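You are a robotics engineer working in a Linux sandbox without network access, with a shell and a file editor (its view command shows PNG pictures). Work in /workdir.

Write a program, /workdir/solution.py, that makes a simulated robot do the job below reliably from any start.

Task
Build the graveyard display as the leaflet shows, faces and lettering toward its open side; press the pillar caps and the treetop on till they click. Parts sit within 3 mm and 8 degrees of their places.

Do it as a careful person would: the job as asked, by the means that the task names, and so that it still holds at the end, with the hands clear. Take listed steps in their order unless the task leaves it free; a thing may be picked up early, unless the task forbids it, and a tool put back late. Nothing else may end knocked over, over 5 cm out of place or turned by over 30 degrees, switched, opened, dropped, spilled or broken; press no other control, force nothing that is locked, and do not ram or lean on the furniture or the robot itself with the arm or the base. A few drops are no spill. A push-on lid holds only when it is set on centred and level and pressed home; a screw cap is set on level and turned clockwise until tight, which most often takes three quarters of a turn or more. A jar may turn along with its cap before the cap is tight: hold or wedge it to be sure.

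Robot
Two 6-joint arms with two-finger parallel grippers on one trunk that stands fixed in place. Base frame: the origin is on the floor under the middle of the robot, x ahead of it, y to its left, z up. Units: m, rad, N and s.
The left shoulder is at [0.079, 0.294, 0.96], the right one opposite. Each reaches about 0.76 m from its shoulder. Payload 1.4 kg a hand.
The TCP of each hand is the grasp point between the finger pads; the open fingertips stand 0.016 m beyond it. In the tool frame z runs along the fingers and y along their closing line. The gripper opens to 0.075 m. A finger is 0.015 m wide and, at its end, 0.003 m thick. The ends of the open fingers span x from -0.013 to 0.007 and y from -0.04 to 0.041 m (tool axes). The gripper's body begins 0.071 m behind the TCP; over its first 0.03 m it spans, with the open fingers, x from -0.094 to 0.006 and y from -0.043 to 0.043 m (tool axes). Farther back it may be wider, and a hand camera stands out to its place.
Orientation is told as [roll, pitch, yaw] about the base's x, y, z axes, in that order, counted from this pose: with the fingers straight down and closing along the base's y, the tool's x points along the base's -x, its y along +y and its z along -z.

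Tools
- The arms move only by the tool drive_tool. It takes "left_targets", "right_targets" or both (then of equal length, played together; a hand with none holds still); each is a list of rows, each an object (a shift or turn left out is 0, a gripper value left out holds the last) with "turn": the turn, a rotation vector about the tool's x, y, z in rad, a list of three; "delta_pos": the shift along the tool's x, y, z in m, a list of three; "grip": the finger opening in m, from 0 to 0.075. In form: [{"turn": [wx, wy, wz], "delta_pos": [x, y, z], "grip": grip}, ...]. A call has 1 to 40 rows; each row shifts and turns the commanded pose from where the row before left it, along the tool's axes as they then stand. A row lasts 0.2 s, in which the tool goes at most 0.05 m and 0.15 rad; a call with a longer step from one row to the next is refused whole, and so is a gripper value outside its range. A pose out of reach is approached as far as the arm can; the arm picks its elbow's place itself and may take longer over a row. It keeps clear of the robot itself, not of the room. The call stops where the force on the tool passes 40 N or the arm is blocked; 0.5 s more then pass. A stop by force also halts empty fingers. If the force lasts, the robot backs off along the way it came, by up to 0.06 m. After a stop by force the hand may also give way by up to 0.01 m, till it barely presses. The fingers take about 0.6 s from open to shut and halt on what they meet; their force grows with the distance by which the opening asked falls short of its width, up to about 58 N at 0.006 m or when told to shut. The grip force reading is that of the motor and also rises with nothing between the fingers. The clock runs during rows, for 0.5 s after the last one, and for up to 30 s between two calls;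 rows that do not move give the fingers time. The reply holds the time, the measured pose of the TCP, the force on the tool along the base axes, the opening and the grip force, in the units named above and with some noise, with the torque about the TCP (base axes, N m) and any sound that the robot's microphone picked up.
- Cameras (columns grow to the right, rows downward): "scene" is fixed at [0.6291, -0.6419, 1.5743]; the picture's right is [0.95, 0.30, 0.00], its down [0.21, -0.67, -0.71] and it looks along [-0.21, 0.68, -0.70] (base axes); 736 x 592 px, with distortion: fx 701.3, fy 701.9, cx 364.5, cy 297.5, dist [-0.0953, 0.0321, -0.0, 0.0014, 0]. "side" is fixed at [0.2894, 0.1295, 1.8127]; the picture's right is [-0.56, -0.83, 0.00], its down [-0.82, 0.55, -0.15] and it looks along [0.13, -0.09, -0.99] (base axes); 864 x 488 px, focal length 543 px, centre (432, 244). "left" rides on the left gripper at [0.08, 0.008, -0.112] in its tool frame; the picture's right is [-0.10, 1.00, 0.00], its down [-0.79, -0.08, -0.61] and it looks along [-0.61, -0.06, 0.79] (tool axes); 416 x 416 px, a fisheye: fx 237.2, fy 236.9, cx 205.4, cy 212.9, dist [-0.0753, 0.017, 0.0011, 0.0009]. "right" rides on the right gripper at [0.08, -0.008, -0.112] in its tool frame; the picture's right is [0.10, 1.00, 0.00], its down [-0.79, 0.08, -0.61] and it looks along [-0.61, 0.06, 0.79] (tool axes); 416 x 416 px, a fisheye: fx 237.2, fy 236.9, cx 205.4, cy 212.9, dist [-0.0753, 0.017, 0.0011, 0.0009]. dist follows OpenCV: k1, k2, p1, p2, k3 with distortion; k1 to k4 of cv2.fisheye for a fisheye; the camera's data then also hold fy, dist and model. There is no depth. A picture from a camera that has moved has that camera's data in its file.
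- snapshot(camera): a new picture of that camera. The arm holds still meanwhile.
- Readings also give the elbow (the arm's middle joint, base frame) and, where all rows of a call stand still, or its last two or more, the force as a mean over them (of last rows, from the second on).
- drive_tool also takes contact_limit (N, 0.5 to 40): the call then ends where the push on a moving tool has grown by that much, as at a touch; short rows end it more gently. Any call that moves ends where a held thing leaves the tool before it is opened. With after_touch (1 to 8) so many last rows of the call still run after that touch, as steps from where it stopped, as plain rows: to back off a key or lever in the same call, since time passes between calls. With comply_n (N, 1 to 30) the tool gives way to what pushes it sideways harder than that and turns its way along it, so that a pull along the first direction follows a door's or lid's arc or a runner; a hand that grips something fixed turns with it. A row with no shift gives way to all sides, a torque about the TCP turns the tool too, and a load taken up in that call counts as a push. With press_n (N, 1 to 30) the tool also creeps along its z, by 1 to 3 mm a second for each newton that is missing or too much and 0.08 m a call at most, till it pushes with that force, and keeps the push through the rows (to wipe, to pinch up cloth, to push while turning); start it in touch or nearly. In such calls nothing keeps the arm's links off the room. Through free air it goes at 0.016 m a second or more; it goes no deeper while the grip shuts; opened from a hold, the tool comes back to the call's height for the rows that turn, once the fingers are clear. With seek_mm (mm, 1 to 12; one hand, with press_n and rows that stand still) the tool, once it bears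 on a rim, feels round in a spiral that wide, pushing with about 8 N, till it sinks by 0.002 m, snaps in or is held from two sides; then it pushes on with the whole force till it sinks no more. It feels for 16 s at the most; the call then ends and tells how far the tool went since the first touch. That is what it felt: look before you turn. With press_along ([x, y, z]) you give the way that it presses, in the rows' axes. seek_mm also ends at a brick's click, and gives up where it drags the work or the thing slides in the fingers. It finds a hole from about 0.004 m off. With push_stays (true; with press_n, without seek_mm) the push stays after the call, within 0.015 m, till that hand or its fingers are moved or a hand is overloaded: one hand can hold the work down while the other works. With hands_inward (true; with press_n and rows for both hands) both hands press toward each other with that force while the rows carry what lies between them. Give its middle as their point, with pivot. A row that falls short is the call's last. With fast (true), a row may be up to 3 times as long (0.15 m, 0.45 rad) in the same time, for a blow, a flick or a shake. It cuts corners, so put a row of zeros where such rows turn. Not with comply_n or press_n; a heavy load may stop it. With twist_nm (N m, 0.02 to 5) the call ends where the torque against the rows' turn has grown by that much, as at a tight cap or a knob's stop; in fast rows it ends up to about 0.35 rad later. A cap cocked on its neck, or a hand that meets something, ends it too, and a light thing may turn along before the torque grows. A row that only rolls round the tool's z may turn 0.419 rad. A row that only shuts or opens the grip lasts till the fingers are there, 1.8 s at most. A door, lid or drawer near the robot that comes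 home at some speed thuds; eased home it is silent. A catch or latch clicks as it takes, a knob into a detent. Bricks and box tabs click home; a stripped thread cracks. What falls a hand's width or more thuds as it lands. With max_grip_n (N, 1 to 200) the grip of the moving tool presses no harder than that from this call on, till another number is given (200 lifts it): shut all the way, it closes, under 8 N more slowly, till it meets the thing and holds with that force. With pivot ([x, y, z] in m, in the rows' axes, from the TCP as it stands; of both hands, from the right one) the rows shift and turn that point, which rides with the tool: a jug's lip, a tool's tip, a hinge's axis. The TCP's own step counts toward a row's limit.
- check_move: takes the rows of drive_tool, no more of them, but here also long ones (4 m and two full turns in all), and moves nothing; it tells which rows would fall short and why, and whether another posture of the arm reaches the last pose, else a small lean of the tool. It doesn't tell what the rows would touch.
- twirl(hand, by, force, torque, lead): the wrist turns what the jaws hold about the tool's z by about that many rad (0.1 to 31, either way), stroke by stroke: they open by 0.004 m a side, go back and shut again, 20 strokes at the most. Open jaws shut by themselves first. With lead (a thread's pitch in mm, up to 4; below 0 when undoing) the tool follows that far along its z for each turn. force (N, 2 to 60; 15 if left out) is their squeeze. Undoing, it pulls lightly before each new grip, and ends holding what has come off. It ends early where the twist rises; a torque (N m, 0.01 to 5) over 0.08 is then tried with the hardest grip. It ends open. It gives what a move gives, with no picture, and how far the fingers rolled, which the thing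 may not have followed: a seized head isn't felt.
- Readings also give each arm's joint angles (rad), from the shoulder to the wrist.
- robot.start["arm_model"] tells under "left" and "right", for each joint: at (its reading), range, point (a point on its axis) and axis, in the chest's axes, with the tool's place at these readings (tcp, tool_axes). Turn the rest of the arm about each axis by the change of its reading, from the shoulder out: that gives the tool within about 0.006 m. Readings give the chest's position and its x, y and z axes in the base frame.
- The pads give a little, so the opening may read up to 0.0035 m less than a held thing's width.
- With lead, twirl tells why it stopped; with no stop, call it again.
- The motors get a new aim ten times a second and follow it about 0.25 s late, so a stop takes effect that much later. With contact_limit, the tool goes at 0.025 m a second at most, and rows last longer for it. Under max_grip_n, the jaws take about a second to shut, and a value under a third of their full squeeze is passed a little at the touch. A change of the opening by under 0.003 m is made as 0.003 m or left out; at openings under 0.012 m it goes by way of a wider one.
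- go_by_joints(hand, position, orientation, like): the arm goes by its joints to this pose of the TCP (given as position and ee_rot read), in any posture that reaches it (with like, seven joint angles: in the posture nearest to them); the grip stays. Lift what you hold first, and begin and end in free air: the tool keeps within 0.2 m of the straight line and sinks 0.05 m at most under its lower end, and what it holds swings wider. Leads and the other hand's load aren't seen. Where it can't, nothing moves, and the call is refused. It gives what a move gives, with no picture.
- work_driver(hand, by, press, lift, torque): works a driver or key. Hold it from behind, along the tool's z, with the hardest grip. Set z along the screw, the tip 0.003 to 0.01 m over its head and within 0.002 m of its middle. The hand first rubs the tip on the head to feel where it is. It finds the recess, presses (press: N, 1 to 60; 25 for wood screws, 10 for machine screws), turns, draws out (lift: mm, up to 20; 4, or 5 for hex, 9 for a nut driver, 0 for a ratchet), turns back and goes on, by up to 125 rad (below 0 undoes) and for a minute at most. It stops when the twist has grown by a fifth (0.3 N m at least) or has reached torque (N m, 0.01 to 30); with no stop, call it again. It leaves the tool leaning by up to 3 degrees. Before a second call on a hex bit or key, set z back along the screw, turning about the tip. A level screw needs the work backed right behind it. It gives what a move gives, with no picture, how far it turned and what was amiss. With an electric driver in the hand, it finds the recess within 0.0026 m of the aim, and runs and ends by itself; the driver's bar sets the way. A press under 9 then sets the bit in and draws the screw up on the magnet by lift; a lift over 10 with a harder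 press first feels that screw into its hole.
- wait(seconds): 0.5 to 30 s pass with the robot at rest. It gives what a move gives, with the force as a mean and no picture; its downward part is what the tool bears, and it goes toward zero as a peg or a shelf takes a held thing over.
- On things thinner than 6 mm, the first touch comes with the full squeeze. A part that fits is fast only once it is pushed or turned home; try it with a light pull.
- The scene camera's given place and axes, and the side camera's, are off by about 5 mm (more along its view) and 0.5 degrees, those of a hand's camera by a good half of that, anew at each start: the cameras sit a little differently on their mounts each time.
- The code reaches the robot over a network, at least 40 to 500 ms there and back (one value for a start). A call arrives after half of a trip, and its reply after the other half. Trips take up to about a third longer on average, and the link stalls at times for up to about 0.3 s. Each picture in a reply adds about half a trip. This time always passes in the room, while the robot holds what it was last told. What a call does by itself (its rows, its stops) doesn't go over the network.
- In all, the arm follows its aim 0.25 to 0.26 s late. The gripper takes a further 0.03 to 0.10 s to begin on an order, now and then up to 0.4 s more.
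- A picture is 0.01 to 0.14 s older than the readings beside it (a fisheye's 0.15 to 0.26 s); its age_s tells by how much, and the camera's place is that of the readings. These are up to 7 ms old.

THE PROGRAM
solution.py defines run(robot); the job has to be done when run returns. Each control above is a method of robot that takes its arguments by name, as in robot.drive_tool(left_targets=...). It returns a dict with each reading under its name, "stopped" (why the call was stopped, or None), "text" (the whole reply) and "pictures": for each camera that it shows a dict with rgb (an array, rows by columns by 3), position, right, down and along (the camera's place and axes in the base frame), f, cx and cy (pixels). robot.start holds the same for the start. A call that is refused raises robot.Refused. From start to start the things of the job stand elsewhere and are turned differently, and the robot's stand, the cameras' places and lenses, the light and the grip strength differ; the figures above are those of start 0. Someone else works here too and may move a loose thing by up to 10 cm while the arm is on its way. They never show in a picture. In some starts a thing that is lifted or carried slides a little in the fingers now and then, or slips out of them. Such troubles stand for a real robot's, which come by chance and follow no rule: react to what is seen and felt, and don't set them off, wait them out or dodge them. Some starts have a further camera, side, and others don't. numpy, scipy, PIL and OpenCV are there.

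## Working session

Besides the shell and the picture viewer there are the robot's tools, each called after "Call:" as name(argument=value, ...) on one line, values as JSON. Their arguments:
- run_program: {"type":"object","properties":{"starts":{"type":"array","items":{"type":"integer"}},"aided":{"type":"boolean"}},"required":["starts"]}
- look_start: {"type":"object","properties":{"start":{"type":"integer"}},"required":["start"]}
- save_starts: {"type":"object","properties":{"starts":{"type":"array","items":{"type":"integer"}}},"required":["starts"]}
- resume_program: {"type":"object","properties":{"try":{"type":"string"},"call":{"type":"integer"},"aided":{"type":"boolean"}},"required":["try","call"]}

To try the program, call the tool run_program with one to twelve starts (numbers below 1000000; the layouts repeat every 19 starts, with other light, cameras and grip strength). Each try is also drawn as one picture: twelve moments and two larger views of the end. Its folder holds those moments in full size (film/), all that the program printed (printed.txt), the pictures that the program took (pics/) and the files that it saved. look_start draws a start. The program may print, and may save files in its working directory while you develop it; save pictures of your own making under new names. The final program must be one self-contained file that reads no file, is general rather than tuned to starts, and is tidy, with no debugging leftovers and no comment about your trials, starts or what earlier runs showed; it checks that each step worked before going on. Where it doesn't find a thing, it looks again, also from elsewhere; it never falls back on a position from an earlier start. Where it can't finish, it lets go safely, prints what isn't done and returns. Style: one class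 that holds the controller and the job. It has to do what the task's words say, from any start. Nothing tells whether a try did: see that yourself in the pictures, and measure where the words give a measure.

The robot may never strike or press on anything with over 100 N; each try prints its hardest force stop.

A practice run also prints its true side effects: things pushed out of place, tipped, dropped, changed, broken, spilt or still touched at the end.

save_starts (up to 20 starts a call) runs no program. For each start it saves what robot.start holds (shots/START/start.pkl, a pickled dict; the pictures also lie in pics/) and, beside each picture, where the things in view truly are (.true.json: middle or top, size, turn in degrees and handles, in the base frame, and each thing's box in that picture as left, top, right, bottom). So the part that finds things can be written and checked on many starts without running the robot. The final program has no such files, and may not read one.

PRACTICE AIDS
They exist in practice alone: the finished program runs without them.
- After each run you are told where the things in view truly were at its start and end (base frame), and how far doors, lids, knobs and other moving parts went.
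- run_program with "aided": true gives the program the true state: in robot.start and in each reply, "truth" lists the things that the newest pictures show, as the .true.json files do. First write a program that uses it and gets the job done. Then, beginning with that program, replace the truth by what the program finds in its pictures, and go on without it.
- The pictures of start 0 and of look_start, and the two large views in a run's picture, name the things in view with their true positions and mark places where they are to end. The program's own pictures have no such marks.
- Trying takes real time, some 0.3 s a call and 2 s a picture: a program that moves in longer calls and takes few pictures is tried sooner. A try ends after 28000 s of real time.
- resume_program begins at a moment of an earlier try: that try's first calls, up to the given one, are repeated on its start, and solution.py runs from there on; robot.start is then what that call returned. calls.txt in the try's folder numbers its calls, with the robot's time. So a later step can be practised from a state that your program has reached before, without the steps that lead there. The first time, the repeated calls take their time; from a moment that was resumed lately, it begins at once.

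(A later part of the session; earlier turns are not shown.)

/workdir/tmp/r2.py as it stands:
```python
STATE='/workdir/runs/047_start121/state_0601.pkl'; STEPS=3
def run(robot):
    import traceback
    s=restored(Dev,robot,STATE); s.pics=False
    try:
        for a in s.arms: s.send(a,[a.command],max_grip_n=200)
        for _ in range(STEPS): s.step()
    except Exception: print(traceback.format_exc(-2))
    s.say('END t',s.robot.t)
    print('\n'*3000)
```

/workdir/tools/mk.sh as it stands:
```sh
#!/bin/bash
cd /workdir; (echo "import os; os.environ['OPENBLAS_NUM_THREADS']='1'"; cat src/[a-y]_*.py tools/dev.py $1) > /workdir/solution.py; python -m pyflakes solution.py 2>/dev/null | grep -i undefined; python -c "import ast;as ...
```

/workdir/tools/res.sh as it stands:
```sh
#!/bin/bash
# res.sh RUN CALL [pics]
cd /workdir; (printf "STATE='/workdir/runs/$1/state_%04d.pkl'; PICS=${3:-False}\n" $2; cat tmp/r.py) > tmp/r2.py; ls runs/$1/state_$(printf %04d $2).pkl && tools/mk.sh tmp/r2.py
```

```bash
cd /workdir && (timeout 1500 python tools/dry.py 0 1 2 3 4 5 6 7 8 9 > tmp/dryA.txt 2>&1 &) ; cat tmp/r.py tmp/r3.py; cat tools/dev.py; ls runs/058_start218/state_* | tail -30; grep -n "trouble\|Setback" runs/058_start218/printed.txt | head
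```

```text
def run(robot):
    import traceback
    s=restored(Dev,robot,STATE); s.pics=PICS
    try: s.build()
    except Exception: print(traceback.format_exc(-3))
    s.say('END t',s.robot.t,'cpu %.0f'%time.process_time(),'mem',resource.getrusage(0).ru_maxrss//1000)
    print('\n'*3000)
def run(robot):
    import traceback
    s=restored(Dev,robot,STATE); s.pics=False
    try:
        for a in s.arms: s.send(a,[a.command],max_grip_n=200)
        for _ in range(STEPS): s.step()
    except Exception: print(traceback.format_exc(-2))
    s.say('END t',s.robot.t)
    print('\n'*3000)


# ======================= dev harness
import pickle, os, time, resource
np.set_printoptions(precision=2, suppress=True, linewidth=200)
T0, LIMIT = time.time(), 4500
D6 = np.array([1e3] * 3 + [1 / DEG] * 3)
def extra(r): return [l for l in r['text'].split('\n') if not (l.startswith(('left_', 'right_', 'chest', 't:', 'drive_tool t', 'wait t', 'go_by_joints t', 'stops so far')) or 'joints allow' in l)]
def show(im, s=4, g=0.7):
    im = (255 * (np.clip(im, 0, 255) / 255.) ** g).astype(np.uint8)[::-1, ::-1, ::-1]
    return cv2.resize(im, None, fx=s, fy=s, interpolation=cv2.INTER_CUBIC if s >= 1 else cv2.INTER_AREA)
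def trio(v, c, s=3):
    b = c.box; return np.hstack([show(v.image[b[1]:b[3], b[0]:b[2]], s), show(c.painting, s), show(128 + 3 * c.error * v.usable[b[1]:b[3], b[0]:b[2], None], s, 1)])
class Tap:
    def __init__(s, robot): s.r = robot; s.start = robot.start; s.Refused = robot.Refused; s.n = 0; s.truth = robot.start.get('truth'); s.t = 0; s.pic = None
    def __getattr__(s, name):
        f = getattr(s.r, name)
        def g(**k):
            r = f(**k); s.n += 1; s.t = r.get('t', s.t)
            if r.get('truth'): s.truth = r['truth']
            if name == 'snapshot': s.pic = r['pictures'][k['camera']]
            return r
        return g
NAMES = {'plinth': 'plinth', 'yellow': 'yellow pumpkin', 'orange': 'orange pumpkin', 'mound': 'mound', 'cross': 'cross', 'headstone': 'headstone', 'doll': 'doll', 'ghost': 'ghost', 'trunk': 'trunk', 'pillar': 'pillar', 'fence': 'fence'}
def truths(T):
    T = T['things'] if isinstance(T, dict) else T
    return [([v for k, v in NAMES.items() if k in t['name']][0], pose([*t['centre'][:2], t['centre'][2] - t['size'][2] / 2], rot_z(t['yaw'] * DEG))) for t in T]
MIDS = {'yellow pumpkin': (0, 0, .012), 'orange pumpkin': (0, 0, .0145), 'doll': (0, -.0025, .0225), 'ghost': (0, 0, .0195)}
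def f1(a): return '[' + ' '.join('%.1f' % x for x in np.ravel(a)) + ']'
class Dev(Builder):
    pics = True
    def __init__(s, robot): Builder.__init__(s, Tap(robot))
    def follow(s, arm, path, rest=0, free=True, **o):
        a0, c0 = arm.angles.copy(), arm.command.copy(); s.sent = []
        r = Builder.follow(s, arm, path, rest, free, **o)
        with open('moves.pkl', 'ab') as f: pickle.dump(dict(n=s.robot.n, side=arm.side, a0=a0, c0=c0, path=np.array(path), sent=np.array(s.sent), a1=arm.angles.copy(), c1=arm.command.copy(), rest=rest, free=free, lags=arm.lags.copy(), force=arm.force, held=bool(arm.held)), f)
        s.sent = []
        return r
    def send(s, arm, commands, grip=None, **o): s.sent = getattr(s, 'sent', []) + list(commands); return Builder.send(s, arm, commands, grip, **o)
    def put(s, k, T, sp): t = [t for t in s.all(k) if t.lost][0]; s.reset(t, None, T, sp); t.faced = True; return t
    def from_truth(s):
        for k, T in truths(s.robot.truth):
            T[2, 3] = TABLE + (.004 if k in ('fence', 'cross', 'trunk') else 0)
            if k == 'doll': T = T @ pose((0, .0025, 0))
            s.put(k, T, [2, 2, .1, .06, .06, 1] if k != 'plinth' else [1, 1, .01, .01, .01, .6])
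        f = s.all('fence'); P = np.mean([t.place for t in f], 0); P = pose([*P[:2, 3], TABLE], f[0].place[:3, :3] @ rot_z(np.pi * (f[0].place[1, 0] > 0))); s.put('rack', P, [2, 2, .1, .06, .06, 1])
        s.put('stand', P @ pose((.3885, .003, 0)), [2, 2, .1, .06, .06, 1]); s.put('leaflet', P @ pose((.19, .105, 0)), [1] * 6)
    def all(s, k): return [t for t in s.things if t.kind.name == k]
    def say(s, *a): print(s.robot.n, *a)
    def bearing(s, arm, p): d = np.asarray(p)[:2] - arm_root(arm.side)[:2, 3]; return np.arctan2(d[1], d[0])

    def note(s, what, *a):
        if what == 'track':
            v, t, f = a
            s.say(' ', t.kind.name, f'q{f.misfit:.2f} s{f.surprise:.1f} b{f.backing:.2f}' if f else 'none', s.err(t), *(['held', f1(t.place[:3, 3] * 1e3)] if t is v.arm.held else []))
            if f and s.pics: b = f.copy.box; cv2.imwrite(f'{s.robot.n:03d}_{t.kind.name.split()[0]}.png', trio(v, f.copy, min(3, 300 / max(b[2] - b[0], b[3] - b[1]))))
        elif what == 'reply':
            e = extra(a[0])
            if e or a[0]['stopped']: s.say('  !', a[0]['stopped'], e)
        elif what == 'lag':
            if a[1] > 25: s.say('  lag', f1(a[0] * 1e3), 's%.0f' % a[1])
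        elif what == 'opinion': s.say('  opinion', a[0].kind.name, f'q{a[1].misfit:.2f} s{a[1].surprise:.1f} b{a[1].backing:.2f}', f1(a[2]))
        elif what == 'gap': s.say('GAP', a[0].kind.name, f1(s.where(a[0])[:3, 3] * 1e3), f'{a[1]:.0f}/{a[2]:.0f}')
        elif what == 'landed': s.say('  landed', f1(a[0] * D6), f1(a[1].force))
        elif what == 'grip': s.say(f'  grip {a[0].gap*1e3:.1f} of {a[1].width*1e3:.1f}, {a[0].squeeze} N')
        elif what in ('try', 'down', 'hover'): s.say(' ', what, f1(a[0] * 1e3 - [0, 0, a[2].depth * 1e3 * (what != 'down')]), 'aside', f1(a[1][:2] * 1e3), 'F', a[3].force[2])
        elif what == 'placed':
            d = difference(s.relate(s.plinth, a[0])[0], a[1].place) * D6; d[5] = wrap(d[5], 360 / a[0].kind.turns); s.say('PLACED', a[1].name, f1(d), *a[2:])
        elif what == 'found': s.say('FOUND', a[0].kind.name, f1(s.where(a[0])[:3, 3] * 1e3), 'up', f1(s.where(a[0])[2, :3]), 'yaw %.0f' % (yaw_of(s.where(a[0])) / DEG), f1(a[1]), s.err(a[0]))
        elif what == 'plan':
            t, name, m = a
            s.say(f'PLAN t{s.robot.t:.0f} cpu{time.process_time():.0f}', name + ('' if t.kind.name in name else ':' + t.kind.name), f1(s.where(t)[:2, 3] * 1e3), *([m.arm.name, f'cost {m.cost:.1f} DUMP {f1(m.tool[:3,3]*1e3)}' if not hasattr(m, 'grasp') else f'cost {m.cost:.1f} to {m.seat.name if m.seat else f1((m.tool@inverse(m.held))[:2,3]*1e3)} tilts {180-lean_of(s.where(t) @ m.grasp)/DEG:.0f} {180-lean_of(m.tool)/DEG:.0f} w{m.width*1e3:.0f} z{apply(m.held,m.spot)[2]*1e3:.0f} lean {m.leaning}'] if m else ['NONE']))
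        elif what == 'keep':
            s.keep(a[0])
            if time.time() - T0 > LIMIT: raise KeyboardInterrupt
        elif what == 'trouble': s.say('TROUBLE', a[0] if type(a[0]) is RuntimeError else 'BUG ' + __import__('traceback').format_exc(-4))
        else: s.say(what.upper() if what in ('trouble', 'drag', 'faced', 'audit') else '  ' + what, *[f1(x) if isinstance(x, np.ndarray) else '%.2f' % x if isinstance(x, float) else x for x in a])
    def err(s, t):
        T = s.robot.truth; T = T['things'] if isinstance(T, dict) else T or []
        C = [np.array(x['centre']) for x in T if t.kind.name.split()[0] in x['name']]; P = [np.array(x['centre']) for x in T if 'plinth' in x['name']]
        if P: s.true_plinth = P[0]
        if not C or not hasattr(s, 'true_plinth') or t is s.plinth: return ''
        c = apply(s.where(t), MIDS.get(t.kind.name, t.shape.middle)) - apply(s.where(s.plinth), [0, 0, .0135]) + s.true_plinth + [0, 0, .0005]
        return 'err' + f1((c - min(C, key=lambda x: norm(x - c))) * 1e3)
    def keep(s, tag):
        shared = {id(s.robot): ('robot', 0), **{id(k): ('kind', n) for n, k in KINDS.items()}, **{id(k.shape): ('shape', n) for n, k in KINDS.items()}, **{id(a.lens): ('lens', a.name) for a in s.arms}}
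        with open(f'state_{s.robot.n:04d}.pkl', 'wb') as f:
            P = pickle.Pickler(f); P.persistent_id = lambda o: shared.get(id(o)); P.dump((s.robot.n, s.__dict__))
def restored(cls, robot, path):
    s = cls.__new__(cls); U = pickle.Unpickler(open(path, 'rb')); run = os.path.dirname(path); tap = Tap(robot); L = {}
    def load(k):
        if k[0] == 'lens':
            if k[1] not in L: L[k[1]] = make_lens(pickle.load(open(run + '/lenses.pkl', 'rb'))[k[1]])
            return L[k[1]]
        return tap if k[0] == 'robot' else KINDS[k[1]] if k[0] == 'kind' else KINDS[k[1]].shape
    U.persistent_load = load; tap.n, d = U.load(); s.doubtful = False; s.__dict__.update(d)
    for a in s.arms:
        if not hasattr(a, 'aim'): a.lags, a.doubt, a.surprise = LAG_MEANS.copy(), np.diag(np.r_[np.zeros(6), LAG_SPREADS] ** 2), 0; s.rebase(a, a.command, 4)
    if robot.start.get('t'): __import__('shutil').copy(run + '/lenses.pkl', 'lenses.pkl')
    return s
def begin(robot):
    pickle.dump({c: robot.start['pictures'][c] for c in ('left', 'right')}, open('lenses.pkl', 'wb')); return Dev(robot)
runs/058_start218/state_0287.pkl
runs/058_start218/state_0309.pkl
runs/058_start218/state_0333.pkl
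runs/058_start218/state_0342.pkl
runs/058_start218/state_0362.pkl
runs/058_start218/state_0421.pkl
runs/058_start218/state_0441.pkl
runs/058_start218/state_0443.pkl
runs/058_start218/state_0462.pkl
runs/058_start218/state_0483.pkl
runs/058_start218/state_0512.pkl
runs/058_start218/state_0530.pkl
runs/058_start218/state_0537.pkl
runs/058_start218/state_0571.pkl
runs/058_start218/state_0577.pkl
runs/058_start218/state_0587.pkl
runs/058_start218/state_0602.pkl
runs/058_start218/state_0618.pkl
runs/058_start218/state_0639.pkl
runs/058_start218/state_0659.pkl
runs/058_start218/state_0660.pkl
runs/058_start218/state_0681.pkl
runs/058_start218/state_0702.pkl
runs/058_start218/state_0724.pkl
runs/058_start218/state_0744.pkl
runs/058_start218/state_0766.pkl
runs/058_start218/state_0786.pkl
runs/058_start218/state_0806.pkl
runs/058_start218/state_0807.pkl
runs/058_start218/state_0827.pkl
397:Setback: there is no room for the hand.
464:Setback: the fence has slipped out of the fingers.
508:Setback: no way to move the fence.
515:Setback: no way to move the fence.
517:Setback: no way to move the fence.
531:Setback: no way to move the fence.
533:Setback: no way to move the fence.
554:Setback: no way to move the fence.
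556:Setback: no way to move the fence.
576:Setback: no way to move the fence.
```

```bash
cd /workdir && cat src/e_core.py
```

```text
# ---------------------------------------------------------------- the controller and the job

class Builder:
    """Builds the graveyard display. One filter estimates the arms' flaws and the places of all things."""

    def __init__(self, robot):
        self.robot = robot
        self.covariance = np.zeros((0, 0))
        self.frames = []
        self.seated = {}
        self.reserved = []
        self.mirages = []
        self.clicks = self.drags = 0
        self.busy = None
        self.surveyed = self.doubtful = False
        self.audited = set()
        self.chance = np.random.default_rng(0)
        self.arms = [self.add_arm("left", 1), self.add_arm("right", -1)]
        self.things = [self.add_thing(KINDS[name]) for name in ("rack", "stand", "leaflet", "plinth")]
        self.rack, self.stand, self.leaflet, self.plinth = self.things
        self.parts = [self.add_thing(seat.kind) for seat in SEATS]
        self.things += self.parts
        self.read(robot.start)

    # ------------------------------------------------------------ estimation

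    def add_state(self, covariance):
        first = len(self.covariance)
        self.covariance = block_diag(self.covariance, covariance)
        return slice(first, len(self.covariance))

    def add_frame(self, parent, place, spreads):
        frame = Record(slot=self.add_state(np.diag(np.square(spreads))), parent=parent, place=place)
        self.frames.append(frame)
        return frame

    def add_arm(self, name, side):
        start = self.robot.start
        angles = np.array(start[name + "_joint angles"])[JOINT_READINGS]
        arm = Record(slot=self.add_state(np.diag(FLAW_SPREADS ** 2)), name=name, side=side, flaws=FLAW_MEANS.copy(),
                     angles=angles, way=np.zeros(6), bias=np.zeros(3), held=None, pinch=None, parked=False,
                     lags=LAG_MEANS.copy(), doubt=np.diag(np.r_[np.zeros(6), LAG_SPREADS] ** 2), surprise=0,
                     lens=make_lens(start["pictures"][name]), table=None)
        self.rebase(arm, angles, 3)
        arm.root = self.add_frame(None, nudged(arm_root(side), np.array([0, 0, 0, 0, -0.011, 0])),
                                  [1 * MM, 1 * MM, 3 * MM, 0.007, 0.007, 0.001])
        arm.camera = self.add_frame(arm, CAMERA_MOUNTS[side], [3.5 * MM, 3.5 * MM, 4.5 * MM, 0.005, 0.005, 0.005])
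        return arm

    def add_thing(self, kind):
        thing = self.add_frame(None, np.eye(4), np.zeros(6))
        thing.kind, thing.shape, thing.lost, thing.faced, thing.fast = kind, kind.shape, True, False, False
        thing.failures, thing.setbacks, thing.searches, thing.signs = 0, 0, 0, np.zeros(len(FACE_SPINS))
        return thing

    def locate(self, frame):
        """The pose of a frame (of an arm: its tool) in the room, and how it depends on the filter's state."""
        if frame is None:
            return np.eye(4), np.zeros((6, len(self.covariance)))
        if hasattr(frame, "angles"):
            table = flaw_table(frame.side, frame.angles, frame.way)
            joints = arm_frames(frame.side, frame.angles + table @ frame.flaws)
            parent, local, own = frame.root, joints[6], arm_jacobian(frame.side, joints) @ table
        else:
            parent, local, own = frame.parent, frame.place, np.eye(6)
        base, jacobian = self.locate(parent)
        place = base @ local
        jacobian = lever(place[:3, 3] - base[:3, 3]) @ jacobian
        jacobian[:, frame.slot] = both(base[:3, :3]) @ own
        return place, jacobian

    def where(self, frame):
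        return self.locate(frame)[0]

    def relate(self, origin, frame):
        """Like locate, but as seen from another frame."""
        base, base_jacobian = self.locate(origin)
        place, jacobian = self.locate(frame)
        return (inverse(base) @ place,
                both(base[:3, :3].T) @ (jacobian - lever(place[:3, 3] - base[:3, 3]) @ base_jacobian))

    def attach(self, thing, parent):
        thing.place, jacobian = self.relate(parent, thing)
        thing.parent = parent
        self.covariance[thing.slot] = jacobian @ self.covariance
        self.covariance[:, thing.slot] = self.covariance @ jacobian.T

    def loosen(self, thing, spreads, about=None):
        """Allow that a thing has moved by so much (mm and degrees), turning about a point in its parent's frame."""
        back = lever(np.zeros(3) if about is None else thing.place[:3, 3] - about)
        spreads = np.multiply(spreads, UNITS) * (RACK_PLAY if thing.parent is self.rack else 1)
        self.covariance[thing.slot, thing.slot] += back @ np.diag(spreads ** 2) @ back.T

    def reset(self, thing, parent, place, spreads, about=None):
        thing.parent, thing.place, thing.lost = parent, place, False
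        self.covariance[thing.slot] = self.covariance[:, thing.slot] = 0
        self.loosen(thing, spreads, about)

    def fuse(self, sightings):
        """Take in sightings: each gives evidence on the pose of a frame as seen from its origin."""
        information = block_diag(*[s.information for s in sightings])
        total = np.zeros(len(self.covariance))
        for _ in range(3):
            relations = [self.relate(s.origin, s.frame) for s in sightings]
            jacobian = np.vstack([r[1] for r in relations])
            pull = np.concatenate([s.pull + s.information @ difference(s.place, r[0])
                                   for s, r in zip(sightings, relations)])
            shared = self.covariance @ jacobian.T
            gain = shared @ np.linalg.inv(np.eye(len(pull)) + information @ jacobian @ shared)
            step = gain @ (pull + information @ jacobian @ total) - total
            total += step
            for arm in self.arms:
                arm.flaws += step[arm.slot]
            for frame in self.frames:
                frame.place = nudged(frame.place, step[frame.slot])
            if np.abs(step).max() < 0.003:
                break
        self.covariance -= gain @ information @ shared.T
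        self.covariance = (self.covariance + self.covariance.T) / 2

    # ------------------------------------------------------------ readings and motion

    def read(self, reply):
        self.clicks += "snap" in reply.get("text", "")
        for arm in self.arms:
            name = arm.name + "_"
            angles = np.array(reply[name + "joint angles"])[JOINT_READINGS]
            arm.position = np.array(reply[name + "position"]) - arm_root(arm.side)[:3, 3]
            frames = arm_frames(arm.side, angles)
            slope = arm_jacobian(arm.side, frames)[:3]
            angles = angles + slope.T @ np.linalg.solve(slope @ slope.T + 0.01 * np.eye(3),
                                                        arm.position - arm.bias - frames[6, :3, 3])
            change = angles - arm.angles
            if np.abs(change).max() > 0.003 or norm(slope @ change) > 0.4 * MM:
                arm.way = np.clip(arm.way + change / JOINT_PLAY * (np.abs(change) > 0.001), -1, 1)
                arm.angles = angles
                self.wander(arm, np.exp(-norm(change) / 0.6))
            arm.gap = reply[name + "finger_gap"]
            arm.squeeze = reply[name + "grip_force"]
            arm.force = np.array(reply.get(name + "mean force") or reply[name + "ft_force"])

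    def wander(self, arm, kept):
        own = slice(arm.slot.start, arm.slot.start + 6)
        arm.flaws[:6] *= kept
        self.covariance[own] *= kept
        self.covariance[:, own] *= kept
        self.covariance[own, own] += np.diag((1 - kept * kept) * FLAW_SPREADS[:6] ** 2)

    def readings_for(self, arm, tool):
        """The joint readings at which the tool truly has this pose, coming from where it is."""
        q = solve_arm(arm.side, inverse(arm.root.place) @ tool)[0]
        way = np.clip(arm.way + (q - self.posture(arm)) / 0.002, -1, 1)
        return q - flaw_table(arm.side, q - arm.flaws[6:12], way) @ arm.flaws

    @staticmethod
    def rebase(arm, command, doubt):
        """Take it that the robot holds this command, give or take so many times its usual noise."""
        arm.command, arm.aim = command, arm_frames(arm.side, command)[6]
        back = lever(-arm.aim[:3, 3])
        arm.doubt[:6] = arm.doubt[:, :6] = 0
        arm.doubt[:6, :6] = doubt ** 2 * back @ AIM_NOISE @ back.T

    def send(self, arm, commands, grip=None, **options):
        """Drive through commanded joint angles, one row each, setting the fingers halfway. Rows count to four decimals only."""
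        rows, aim = [], arm.aim
        for q in commands:
            step = inverse(aim) @ arm_frames(arm.side, q)[6]
            shift, spin = step[:3, 3].round(4), turn_vector(step[:3, :3]).round(4)
            rows.append({"delta_pos": shift.tolist(), "turn": spin.tolist()})
            aim = aim @ pose(shift, turn(spin))
        if grip is not None:
            rows[len(rows) // 2]["grip"] = float(grip)
        reply = self.robot.drive_tool(**{arm.name + "_targets": rows}, **options)
        arm.command, arm.aim = commands[-1], aim
        self.read(reply)
        self.note("reply", reply)
        reply["cut short"] = bool(reply["stopped"]) or "out of reach" in reply["text"]
        if reply["cut short"]:
            self.rebase(arm, arm.angles + arm.way * JOINT_LAG * (not reply["stopped"]), 12)
        if arm.held and "left the tool" in reply["text"]:
            self.read(self.robot.wait(seconds=1))
            if arm.gap < 1.2 * MM:
                self.drop(arm)
        return reply

    def drop(self, arm):
        thing, arm.held = arm.held, None
        self.attach(thing, None)
        self.lose(thing)
        raise RuntimeError(f"the {thing.kind.name} has slipped out of the fingers")

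    def follow(self, arm, path, rest=0, free=True, **options):
        """Move along joint readings, one row each, leading each joint by its friction."""
        commands, way, reached = [], np.zeros(6), [arm.angles]
        for i, q in enumerate(path):
            ahead = path[min(i + 2, len(path) - 1)] - reached[-1]
            way = np.where(np.abs(ahead) > 0.0015, np.sign(ahead), way)
            reached.append(np.where(way * (q - reached[-1]) > 0, q, reached[-1]))
            commands.append(q + lag_table(arm.side, q, way) @ arm.lags)
        commands = self.paced(arm, commands) + commands[-1:] * rest
        for first in range(0, len(commands), 40):
            if self.send(arm, commands[first:first + 40], **options)["cut short"]:
                return
        if free and len(path) + rest > 3:
            self.learn_lags(arm, way, way * (reached[-1] - reached[-8:][0]) > 0.004)

    def learn_lags(self, arm, way, sliding):
        """From where a free move ends, correct the joints' lags and the pose that the robot is taken to aim at."""
        frames = arm_frames(arm.side, arm.angles)
        slope, table = arm_jacobian(arm.side, frames), lag_table(arm.side, arm.angles, way)
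        effect = np.hstack([-lever(frames[6, :3, 3]), slope @ table])
        error = difference(arm.aim, frames[6]) - slope @ table @ arm.lags
        noise = slope @ np.diag((np.where(sliding, 0.15, 0.7) * JOINT_LAG + 0.001) ** 2) @ slope.T + AIM_NOISE
        surprise = error @ np.linalg.solve(effect @ arm.doubt @ effect.T + noise, error)
        if min(surprise, arm.surprise) > 20:
            self.rebase(arm, arm.command, 12)
        spread = effect @ arm.doubt @ effect.T + noise
        gain = arm.doubt @ effect.T @ np.linalg.inv(spread) * min(1.0, 12 / (error @ np.linalg.solve(spread, error)))
        step = gain @ error
        self.note("lag", error, surprise, arm)
        arm.aim, arm.lags = pose(step[:3], turn(step[3:6])) @ arm.aim, arm.lags + step[6:]
        arm.command, arm.surprise = solve_arm(arm.side, arm.aim)[0], surprise
        arm.doubt -= gain @ effect @ arm.doubt
        arm.doubt[:6, :6] += 0.002 * AIM_NOISE

    @staticmethod
    def paced(arm, commands):
        """The commands, with others put in where a step is too long for a row."""
        out = [arm.command]
        for q in commands:
            start = out[-1]
            for count in range(1, 99):
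                between = np.linspace(start, q, count + 1)
                poses = [arm_frames(arm.side, b)[6] for b in between]
                steps = np.array([difference(a, b) for a, b in zip(poses, poses[1:])])
                if np.linalg.norm(steps[:, :3], axis=1).max() < 0.045 and np.linalg.norm(steps[:, 3:], axis=1).max() < 0.14:
                    break
            out += list(between[1:])
        return out[1:]

    def glide(self, arm, tool, rows=4, rest=0, **options):
        """Move the tool to a pose in a straight line, easing in."""
        start = self.where(arm)
        step = difference(tool, start)
        shares = np.sin(np.linspace(0, np.pi / 2, rows + 1)[1:])
        self.follow(arm, [self.readings_for(arm, nudged(start, k * step)) for k in shares], rest, **options)

    def land(self, arm, tool, point, lift, rest=1):
        """Come down on a pose from a little off it, turning about a point on the way.

        Every joint then moves enough, to the very end, for its friction to act alike each time."""
        goal = solve_arm(arm.side, inverse(arm.root.place) @ tool)[0]
        axes = joint_axes(arm.side, arm.root.place @ arm_frames(arm.side, goal))[3:]
        ways = np.array([[shifted(turned_about(tool, point, share * 1.8 * DEG * np.dot(signs, axes)), share * lift)
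                          for signs in product((-1, 1), repeat=3)] for share in (1, 1 / 3)])
        postures, strain = self.strain(arm, ways)
        late = 3 * (postures[1] - goal)
        moving = np.minimum(np.minimum(np.abs(late), (postures[0] - goal) * np.sign(late)) / JOINT_LAG, 3)
        if self.where(arm)[2, 3] < tool[2, 3] + 3 * MM:
            self.glide(arm, shifted(self.where(arm), 0.7 * lift), 2, free=False)
        self.glide(arm, ways[0, np.argmax(moving.min(1) + moving[:, 1:4].min(1) - 0.3 * np.minimum(strain[0], 50))], 3, free=False)
        self.glide(arm, tool, 8, rest, free=False)

    def press(self, arm, angles, force, point):
        """Command what makes the joints' springs push with this force at a point of the tool."""
        frames = arm.root.place @ arm_frames(arm.side, self.posture(arm))
        torques = (lever(point - frames[6, :3, 3]) @ arm_jacobian(arm.side, frames))[:3].T @ force
        goal = angles + torques / JOINT_STIFFNESS
        return self.send(arm, self.paced(arm, np.linspace(arm.command, goal, 4)[1:]) + [goal] * 2)

    def set_grip(self, arm, gap, **options):
        return self.send(arm, [arm.command], grip=gap, **options)

    # ------------------------------------------------------------ seeing

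    def snapshot(self, arm):
        picture = self.robot.snapshot(camera=arm.name)["pictures"][arm.name]
        tool = inverse(arm_root(arm.side)) @ given_pose(picture) @ inverse(CAMERA_MOUNTS[arm.side])
        arm.angles, arm.bias = solve_arm(arm.side, tool)[0], arm.position - tool[:3, 3]
        view = self.blank_view(arm, self.where(arm.camera), arm.gap - 0.5 * MM * bool(arm.held))
        view.image = picture["rgb"].astype(np.float32)
        if arm.table is None:
            arm.table = table_tone(view.image, view.usable)
        view.table, view.traits = arm.table, traits_of(view.image, arm.table)
        view.bare = likeness(view.traits, 0).astype(np.float32)
        return view

    @staticmethod
    def blank_view(arm, camera, gap):
        lens, tool = arm.lens, inverse(arm.camera.place)
        palm = draw(lens, [Record(shape=PALM, place=tool)], (0, 0, lens.width, lens.height), False)[1][0]
        return Record(arm=arm, lens=lens, pose=camera, hand=Record(shape=hand_shape(arm.side, gap), place=tool, prior=None),
                      usable=lens.usable & (cv2.dilate((palm > 0).astype(np.uint8), np.ones((15, 15))) == 0))

    def scene(self, view, without=()):
        """The hand and all known bodies, in the camera's frame."""
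        bodies = [(thing.shape, self.where(thing)) for thing in self.things if not thing.lost and thing not in without]
        bodies += [(BEAM, np.eye(4))] + ([(OPEN_TABLE, np.eye(4))] if self.rack.lost else [(BENCH, self.where(self.rack))])
        return [view.hand] + [Record(shape=shape, place=inverse(view.pose) @ place) for shape, place in bodies]

    def study_hand(self, view):
        """Find how the camera sits on the hand from the fingers in its picture."""
        arm, place = view.arm, view.hand.place
        hand = Record(shape=view.hand.shape, place=place, prior=(place, np.diag(np.array([0.004] * 3 + [0.005] * 3) ** -2)),
                      roughness=lambda _: np.diag(np.array([0.5 * MM] * 3 + [0.003] * 3) ** 2))
        match(view, [hand], (40, 150, 390, 370), [5, 5, 4, 3, 2, 2, 1, 1, 0, 0, 0])
        self.fuse([sighting(arm.camera, arm, **vars(hand.evidence))])
        view.hand.place = inverse(arm.camera.place)

    def fit(self, view, thing):
        """Fit one thing's model to a view, starting from what the filter expects."""
        arm, lens = view.arm, view.lens
        expected, spread = self.foresee(arm.camera, thing)
        values, vectors = np.linalg.eigh(spread)
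        steps, place = (vectors * np.sqrt(values)).T, expected
        doubt = max(np.abs(to_pixels(lens, apply(nudged(place, step), thing.shape.frame))
                           - to_pixels(lens, apply(place, thing.shape.frame))).mean() for step in steps)
        if doubt > 3.5 and not (thing is arm.held and thing.kind.name == "fence"):
            steps = steps @ (both(view.pose[:3, :3]) @ lever(place[:3, :3] @ thing.shape.middle)).T
            place = inverse(view.pose) @ climb([view], thing.kind.dots, (view.pose @ place)[None], steps, self.chance, 90)[0]
            doubt = 2 + 0.05 * doubt
        box = pixel_box(lens, apply(place, thing.shape.frame), 8 + 4 * doubt)
        if box is None:
            return None
        riders = [other for other in self.things if other.parent is thing and not other.lost]
        body = Record(shape=model(thing.shape.solids + [part for other in riders for part in moved(other.shape.solids, other.place)]),
                      place=place, prior=(expected, np.linalg.inv(2 * spread)), roughness=lambda place: model_spread(thing, place))
        copy = match(view, [body] + self.backdrop(view, box, [thing] + riders), box,
                     [level for level in (6, 4, 4, 3, 2, 2, 1.5) if level < 2.5 * doubt] + [1, 0.5, 0, 0])
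        mine = (copy.spread.get(1, 0) > 0.3) & view.usable[box[1]:box[3], box[0]:box[2]]
        if mine.sum() < 30:
            return None
        found = sighting(arm.camera, thing, **vars(body.evidence))
        gain, covered, _ = support([view], thing.kind.dots, (view.pose @ body.place)[None])[:, 0]
        found.copy, found.backing = copy, 1.0 if thing is arm.held else gain / (covered + 1)
        found.misfit = float(np.mean(np.log1p(copy.misfit[mine] / 6)))
        found.surprise = self.surprise(found)
        return found

    def backdrop(self, view, box, without):
        """The hand, and as one body all other known things that reach into a box of the view."""
        solids = []
        for thing in self.things:
            if thing not in without and not thing.lost:
                seen = inverse(view.pose) @ self.where(thing)
                if pixel_box(view.lens, apply(seen, thing.shape.frame), 0, box):
                    solids += moved(thing.shape.solids, seen)
        return [view.hand] + ([Record(shape=model(solids), place=np.eye(4), prior=None)] if solids else [])

    def foresee(self, camera, thing):
        """The pose in which a camera should see a thing, and its spread."""
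        expected, jacobian = self.relate(camera, thing)
        return expected, jacobian @ self.covariance @ jacobian.T + np.diag(np.array([0.3 * MM] * 3 + [0.003] * 3) ** 2)

    def surprise(self, found):
        """By how many spreads a sighting is off what the filter expects."""
        expected, spread = self.foresee(found.origin, found.frame)
        step = difference(found.place, expected)
        return float(np.sqrt(step @ np.linalg.solve(spread, step)))

    def unsettle(self, arm, found):
        """Put what is surprising in a sighting down to a passing flaw of the arm, so that it leaves no lasting mark."""
        wandering = arm.slot.start + np.arange(6)
        for times in (1, 2, 4, 8, 16, 32):
            if self.surprise(found) > 4.5:
                self.covariance[wandering, wandering] += (times * FLAW_SPREADS[:6]) ** 2

    def track(self, view, thing, slack, about=None):
        """Update a thing's pose from a view, allowing for a move by the slack if need be. Tells whether it is there."""
        view.pose = self.where(view.arm.camera)
        expect(view, self.scene(view, [thing] if thing in self.parts and thing.parent is None else self.parts + [thing]))
        found = self.fit(view, thing)
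        amiss = found and (found.misfit > 0.8 or found.surprise > 4.5 or found.backing < -0.1)
        if amiss or found and thing in self.parts and found.backing < 0.25 * thing.kind.vivid:
            first, known = found, self.covariance.copy()
            self.loosen(thing, slack, about)
            found = self.fit(view, thing)
            if not amiss and not (found and found.backing > first.backing + 0.15):
                found, self.covariance = first, known
        if found and found.surprise > 5.5 and np.any(slack):
            self.loosen(thing, np.multiply(slack, found.surprise / 2), about)
            found = self.fit(view, thing)
        self.note("track", view, thing, found)
        if not found or found.backing < -0.1 or found.misfit > (0.9 if found.surprise < 5.5 else 0.3):
            return False
        self.unsettle(view.arm, found)
        self.fuse([found])
        view.pose = self.where(view.arm.camera)
        return True

    def in_sight(self, view, thing):
        """How many pixels of a thing the view should show, as last expected."""
        return 0 if thing.lost else support([view], thing.kind.dots, self.where(thing)[None])[1, 0]

    def in_plain_sight(self, view, thing):
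        """Whether the view should show a fair part of a thing, not hidden by other parts."""
        expect(view, self.scene(view, [thing]))
        shown = self.in_sight(view, thing)
        expect(view, self.scene(view, self.parts))
        return shown > max(150, 0.6 * self.in_sight(view, thing))

    def screened(self, view, thing):
        """Whether other things hide most of what the hand leaves to be seen of a thing."""
        expect(view, [view.hand])
        unhindered = self.in_sight(view, thing)
        expect(view, self.scene(view, [thing]))
        return self.in_sight(view, thing) < 0.4 * unhindered

    def notice_gaps(self, view):
        """Count loose parts as lost, and the display as in doubt, if the view shows the bare ground in their places."""
        expect(view, self.scene(view, self.parts))
        for thing in self.parts:
            if not thing.lost and not thing.fast and thing.parent not in self.arms:
                gain, covered, _ = support([view], thing.kind.dots, self.where(thing)[None])[:, 0]
                if gain < -0.62 * covered - 15 and self.in_plain_sight(view, thing):
                    self.note("gap", thing, gain, covered)
                    if thing in self.seated.values():
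                        self.doubtful = True
                    else:
                        self.lose(thing)

    def lose(self, thing):
        thing.lost, thing.faced, thing.fast, thing.searches, thing.signs = True, False, False, 0, np.zeros(len(FACE_SPINS))
        self.unseat(thing)

    def unseat(self, thing):
        self.seated = {name: other for name, other in self.seated.items() if other is not thing}

    def note(self, *what):
        pass
```

```bash
cd /workdir && tools/res.sh 058_start218 571 && sed -n 455,520p runs/058_start218/printed.txt | cut -c1-200
```

```text
runs/058_start218/state_0571.pkl
520   grip 4.8 of 4.0, 13.2 N
521   pull 2.50 4.80 12.80 [0.2 -0.3 0.6 -0.2 -0.0 0.1]
522   pull 3.20 4.80 12.40 [0.5 -0.2 1.2 -0.1 -0.1 0.1]
523   pull 3.90 4.80 12.20 [0.3 0.0 1.6 -0.1 -0.0 0.1]
524   pull 4.60 4.40 11.80 [0.4 0.1 1.9 -0.1 -0.1 0.1]
525   pull 5.30 4.40 12.00 [0.4 0.1 1.9 -0.1 -0.1 0.1]
526   ! stopped in row 5 (left hand): the held thing left the tool; the commanded pose is now the measured one ['stopped in row 5 (left hand): the held thing left the tool; the commanded pose is now t
527   pull 6.00 1.90 0.00 [20.4 -3.4 28.8 -1.0 -5.2 -0.0]
530 TROUBLE the fence has slipped out of the fingers
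Setback: the fence has slipped out of the fingers.
533   rack q0.61 s2.0 b0.30 
535   plinth q0.33 s0.7 b0.46 
535   rack q0.74 s1.7 b0.42 
537   plinth q0.29 s1.7 b0.44 
537   rack q0.60 s2.6 b0.18 
537 FOUND fence [634.3 195.4 756.6] up [0.0 1.0 0.0] yaw 90 [7292.2 9108.6 8301.4] 
537 PLAN t1167 cpu87 left fence [684.7 201.5] left cost 7.3 to left fence tilts 37 30 w4 z39 lean True
539   fence q0.32 s2.5 b0.82 
541   landed [0.7 0.7 0.1 -0.3 -0.2 -0.1] [-2.3 0.7 0.5]
542   grip 5.6 of 4.0, 18.6 N
543   pull 2.50 5.60 18.30 [0.1 -0.1 1.5 -0.1 0.1 -0.0]
544   pull 3.20 5.60 18.50 [0.0 0.3 2.0 -0.1 0.1 0.0]
545   pull 3.90 5.20 18.20 [-0.1 0.7 2.4 -0.1 0.2 0.1]
546   pull 4.60 5.20 17.00 [0.2 0.9 2.9 -0.1 0.3 0.1]
547   pull 5.30 5.20 16.90 [-0.1 0.8 2.8 -0.0 0.3 0.1]
548   pull 6.00 5.20 16.40 [-0.1 0.8 2.8 -0.0 0.3 0.1]
549   pull 6.70 5.20 15.70 [-0.3 1.2 3.2 -0.0 0.4 0.1]
550   pull 7.40 5.20 15.80 [0.0 0.9 6.7 -0.2 0.2 0.1]
551   ! stopped in row 5 (left hand): the held thing left the tool; the commanded pose is now the measured one ['stopped in row 5 (left hand): the held thing left the tool; the commanded pose is now t
552   pull 2 3.00 59.20 [-0.7 -0.5 11.1 -0.6 -1.3 -0.0]
553   pull 2.70 3.00 58.80 [4.7 -1.5 23.4 -0.6 -2.8 -0.2]
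556   swing 0 0 0.00
556   fence q0.30 s0.5 b1.00  held [20.0 0.0 46.7]
558   swing 0 0 0.00
558   fence q0.34 s2.6 b1.00  held [19.5 0.1 46.9]
558   plinth q0.25 s1.0 b0.46 
558   pillar q0.17 s1.3 b0.47 
558   pillar q0.14 s0.4 b0.68 
560   hover [0.6 -0.9 7.5] aside [0.0 0.0] F -0.2
561   swing 0 0 0.00
561   fence q0.40 s2.2 b1.00  held [19.0 0.0 47.6]
561   plinth q0.25 s0.6 b0.45 
561   pillar q0.15 s1.0 b0.46 
561   pillar q0.19 s1.0 b0.65 
563   hover [-0.3 -0.0 0.9] aside [0.0 0.0] F 1.6
564   try [0.3 0.8 -8.1] aside [0.0 0.0] F 1.1
568   swing 0 0 0.00
568   fence q0.28 s1.3 b1.00  held [19.1 -0.0 48.1]
568   down [0.0 0.3 1.3] aside [0.0 0.0] F 0.55
571   plinth q0.24 s0.7 b0.46 
571   fence q0.19 s1.0 b0.53 
571 PLACED left fence [0.1 0.4 -0.0 0.6 0.3 -0.7] True
571 TROUBLE no way to move the fence
Setback: no way to move the fence.
573   rack q0.62 s1.7 b0.51 
575   rack q0.70 s1.8 b0.53 
577   plinth q0.51 s1.7 b0.43 
577   rack q0.63 s1.7 b0.47 
577 FOUND fence [632.9 196.1 756.6] up [0.0 1.0 0.0] yaw 89 [5765.7 7196.6 6735.1] 
577 TROUBLE no way to move the fence
Setback: no way to move the fence.
577 TROUBLE no way to move the fence
Setback: no way to move the fence.
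579   plinth q0.37 s0.6 b0.47 
579   rack q0.53 s1.0 b0.48 
581   plinth q0.34 s0.8 b0.56 
```

Call:
resume_program(try="058_start218", call=571)

```text
start 218: the program ran to its end; ended at 3079 s after 571 calls; force stops 0; side effects: none; picture: runs/059_start218/film.png
truly, at the start (base frame, m): display plinth middle [0.615, 0.004, 0.753], turned -85.0 degrees; stone pillar middle [0.442, 0.208, 0.772], turned 154.0 degrees; stone pillar middle [0.534, 0.183, 0.772], turned 24.0 degrees; stone pillar middle [0.804, 0.235, 0.772], turned 28.0 degrees; stone pillar middle [0.491, 0.225, 0.772], turned -103.0 degrees; fence panel middle [0.685, 0.205, 0.766], turned -90.0 degrees; fence panel middle [0.647, 0.205, 0.766], turned -90.0 degrees; fence panel middle [0.609, 0.205, 0.766], turned -90.0 degrees; headstone middle [0.492, 0.065, 0.767], turned -175.0 degrees; stone cross middle [0.65, -0.191, 0.773], turned -90.0 degrees; tree trunk middle [0.65, -0.245, 0.78], turned -90.0 degrees; moss mound middle [0.531, -0.196, 0.753], turned -41.0 degrees; orange model pumpkin middle [0.438, -0.261, 0.755], turned -95.0 degrees; yellow model pumpkin middle [0.439, -0.032, 0.752], turned -13.0 degrees; model ghost middle [0.493, -0.012, 0.76], turned 170.0 degrees; tiny doll middle [0.569, -0.251, 0.762], turned -30.0 degrees
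truly, at the end (base frame, m): display plinth middle [0.487, 0.009, 0.753], turned -84.0 degrees; stone pillar middle [0.548, 0.084, 0.776], turned -174.0 degrees; stone pillar middle [0.412, 0.069, 0.776], turned 6.0 degrees; stone pillar middle [0.427, -0.066, 0.776], turned 7.0 degrees; stone pillar middle [0.563, -0.052, 0.776], turned -84.0 degrees; fence panel middle [0.48, 0.076, 0.778], turned 6.0 degrees; fence panel middle [0.725, 0.198, 0.742], turned -90.0 degrees; fence panel middle [0.556, 0.015, 0.778], turned -84.0 degrees; headstone middle [0.526, 0.009, 0.771], turned -83.0 degrees; stone cross middle [0.53, -0.029, 0.773], turned -84.0 degrees; tree trunk middle [0.519, 0.049, 0.779], turned -54.0 degrees; moss mound middle [0.492, 0.005, 0.757], turned 96.0 degrees; orange model pumpkin middle [0.486, -0.033, 0.771], turned 117.0 degrees; yellow model pumpkin middle [0.442, 0.041, 0.768], turned 162.0 degrees; model ghost middle [0.481, 0.047, 0.776], turned -82.0 degrees; tiny doll middle [0.44, -0.002, 0.778], turned -84.0 degrees
```

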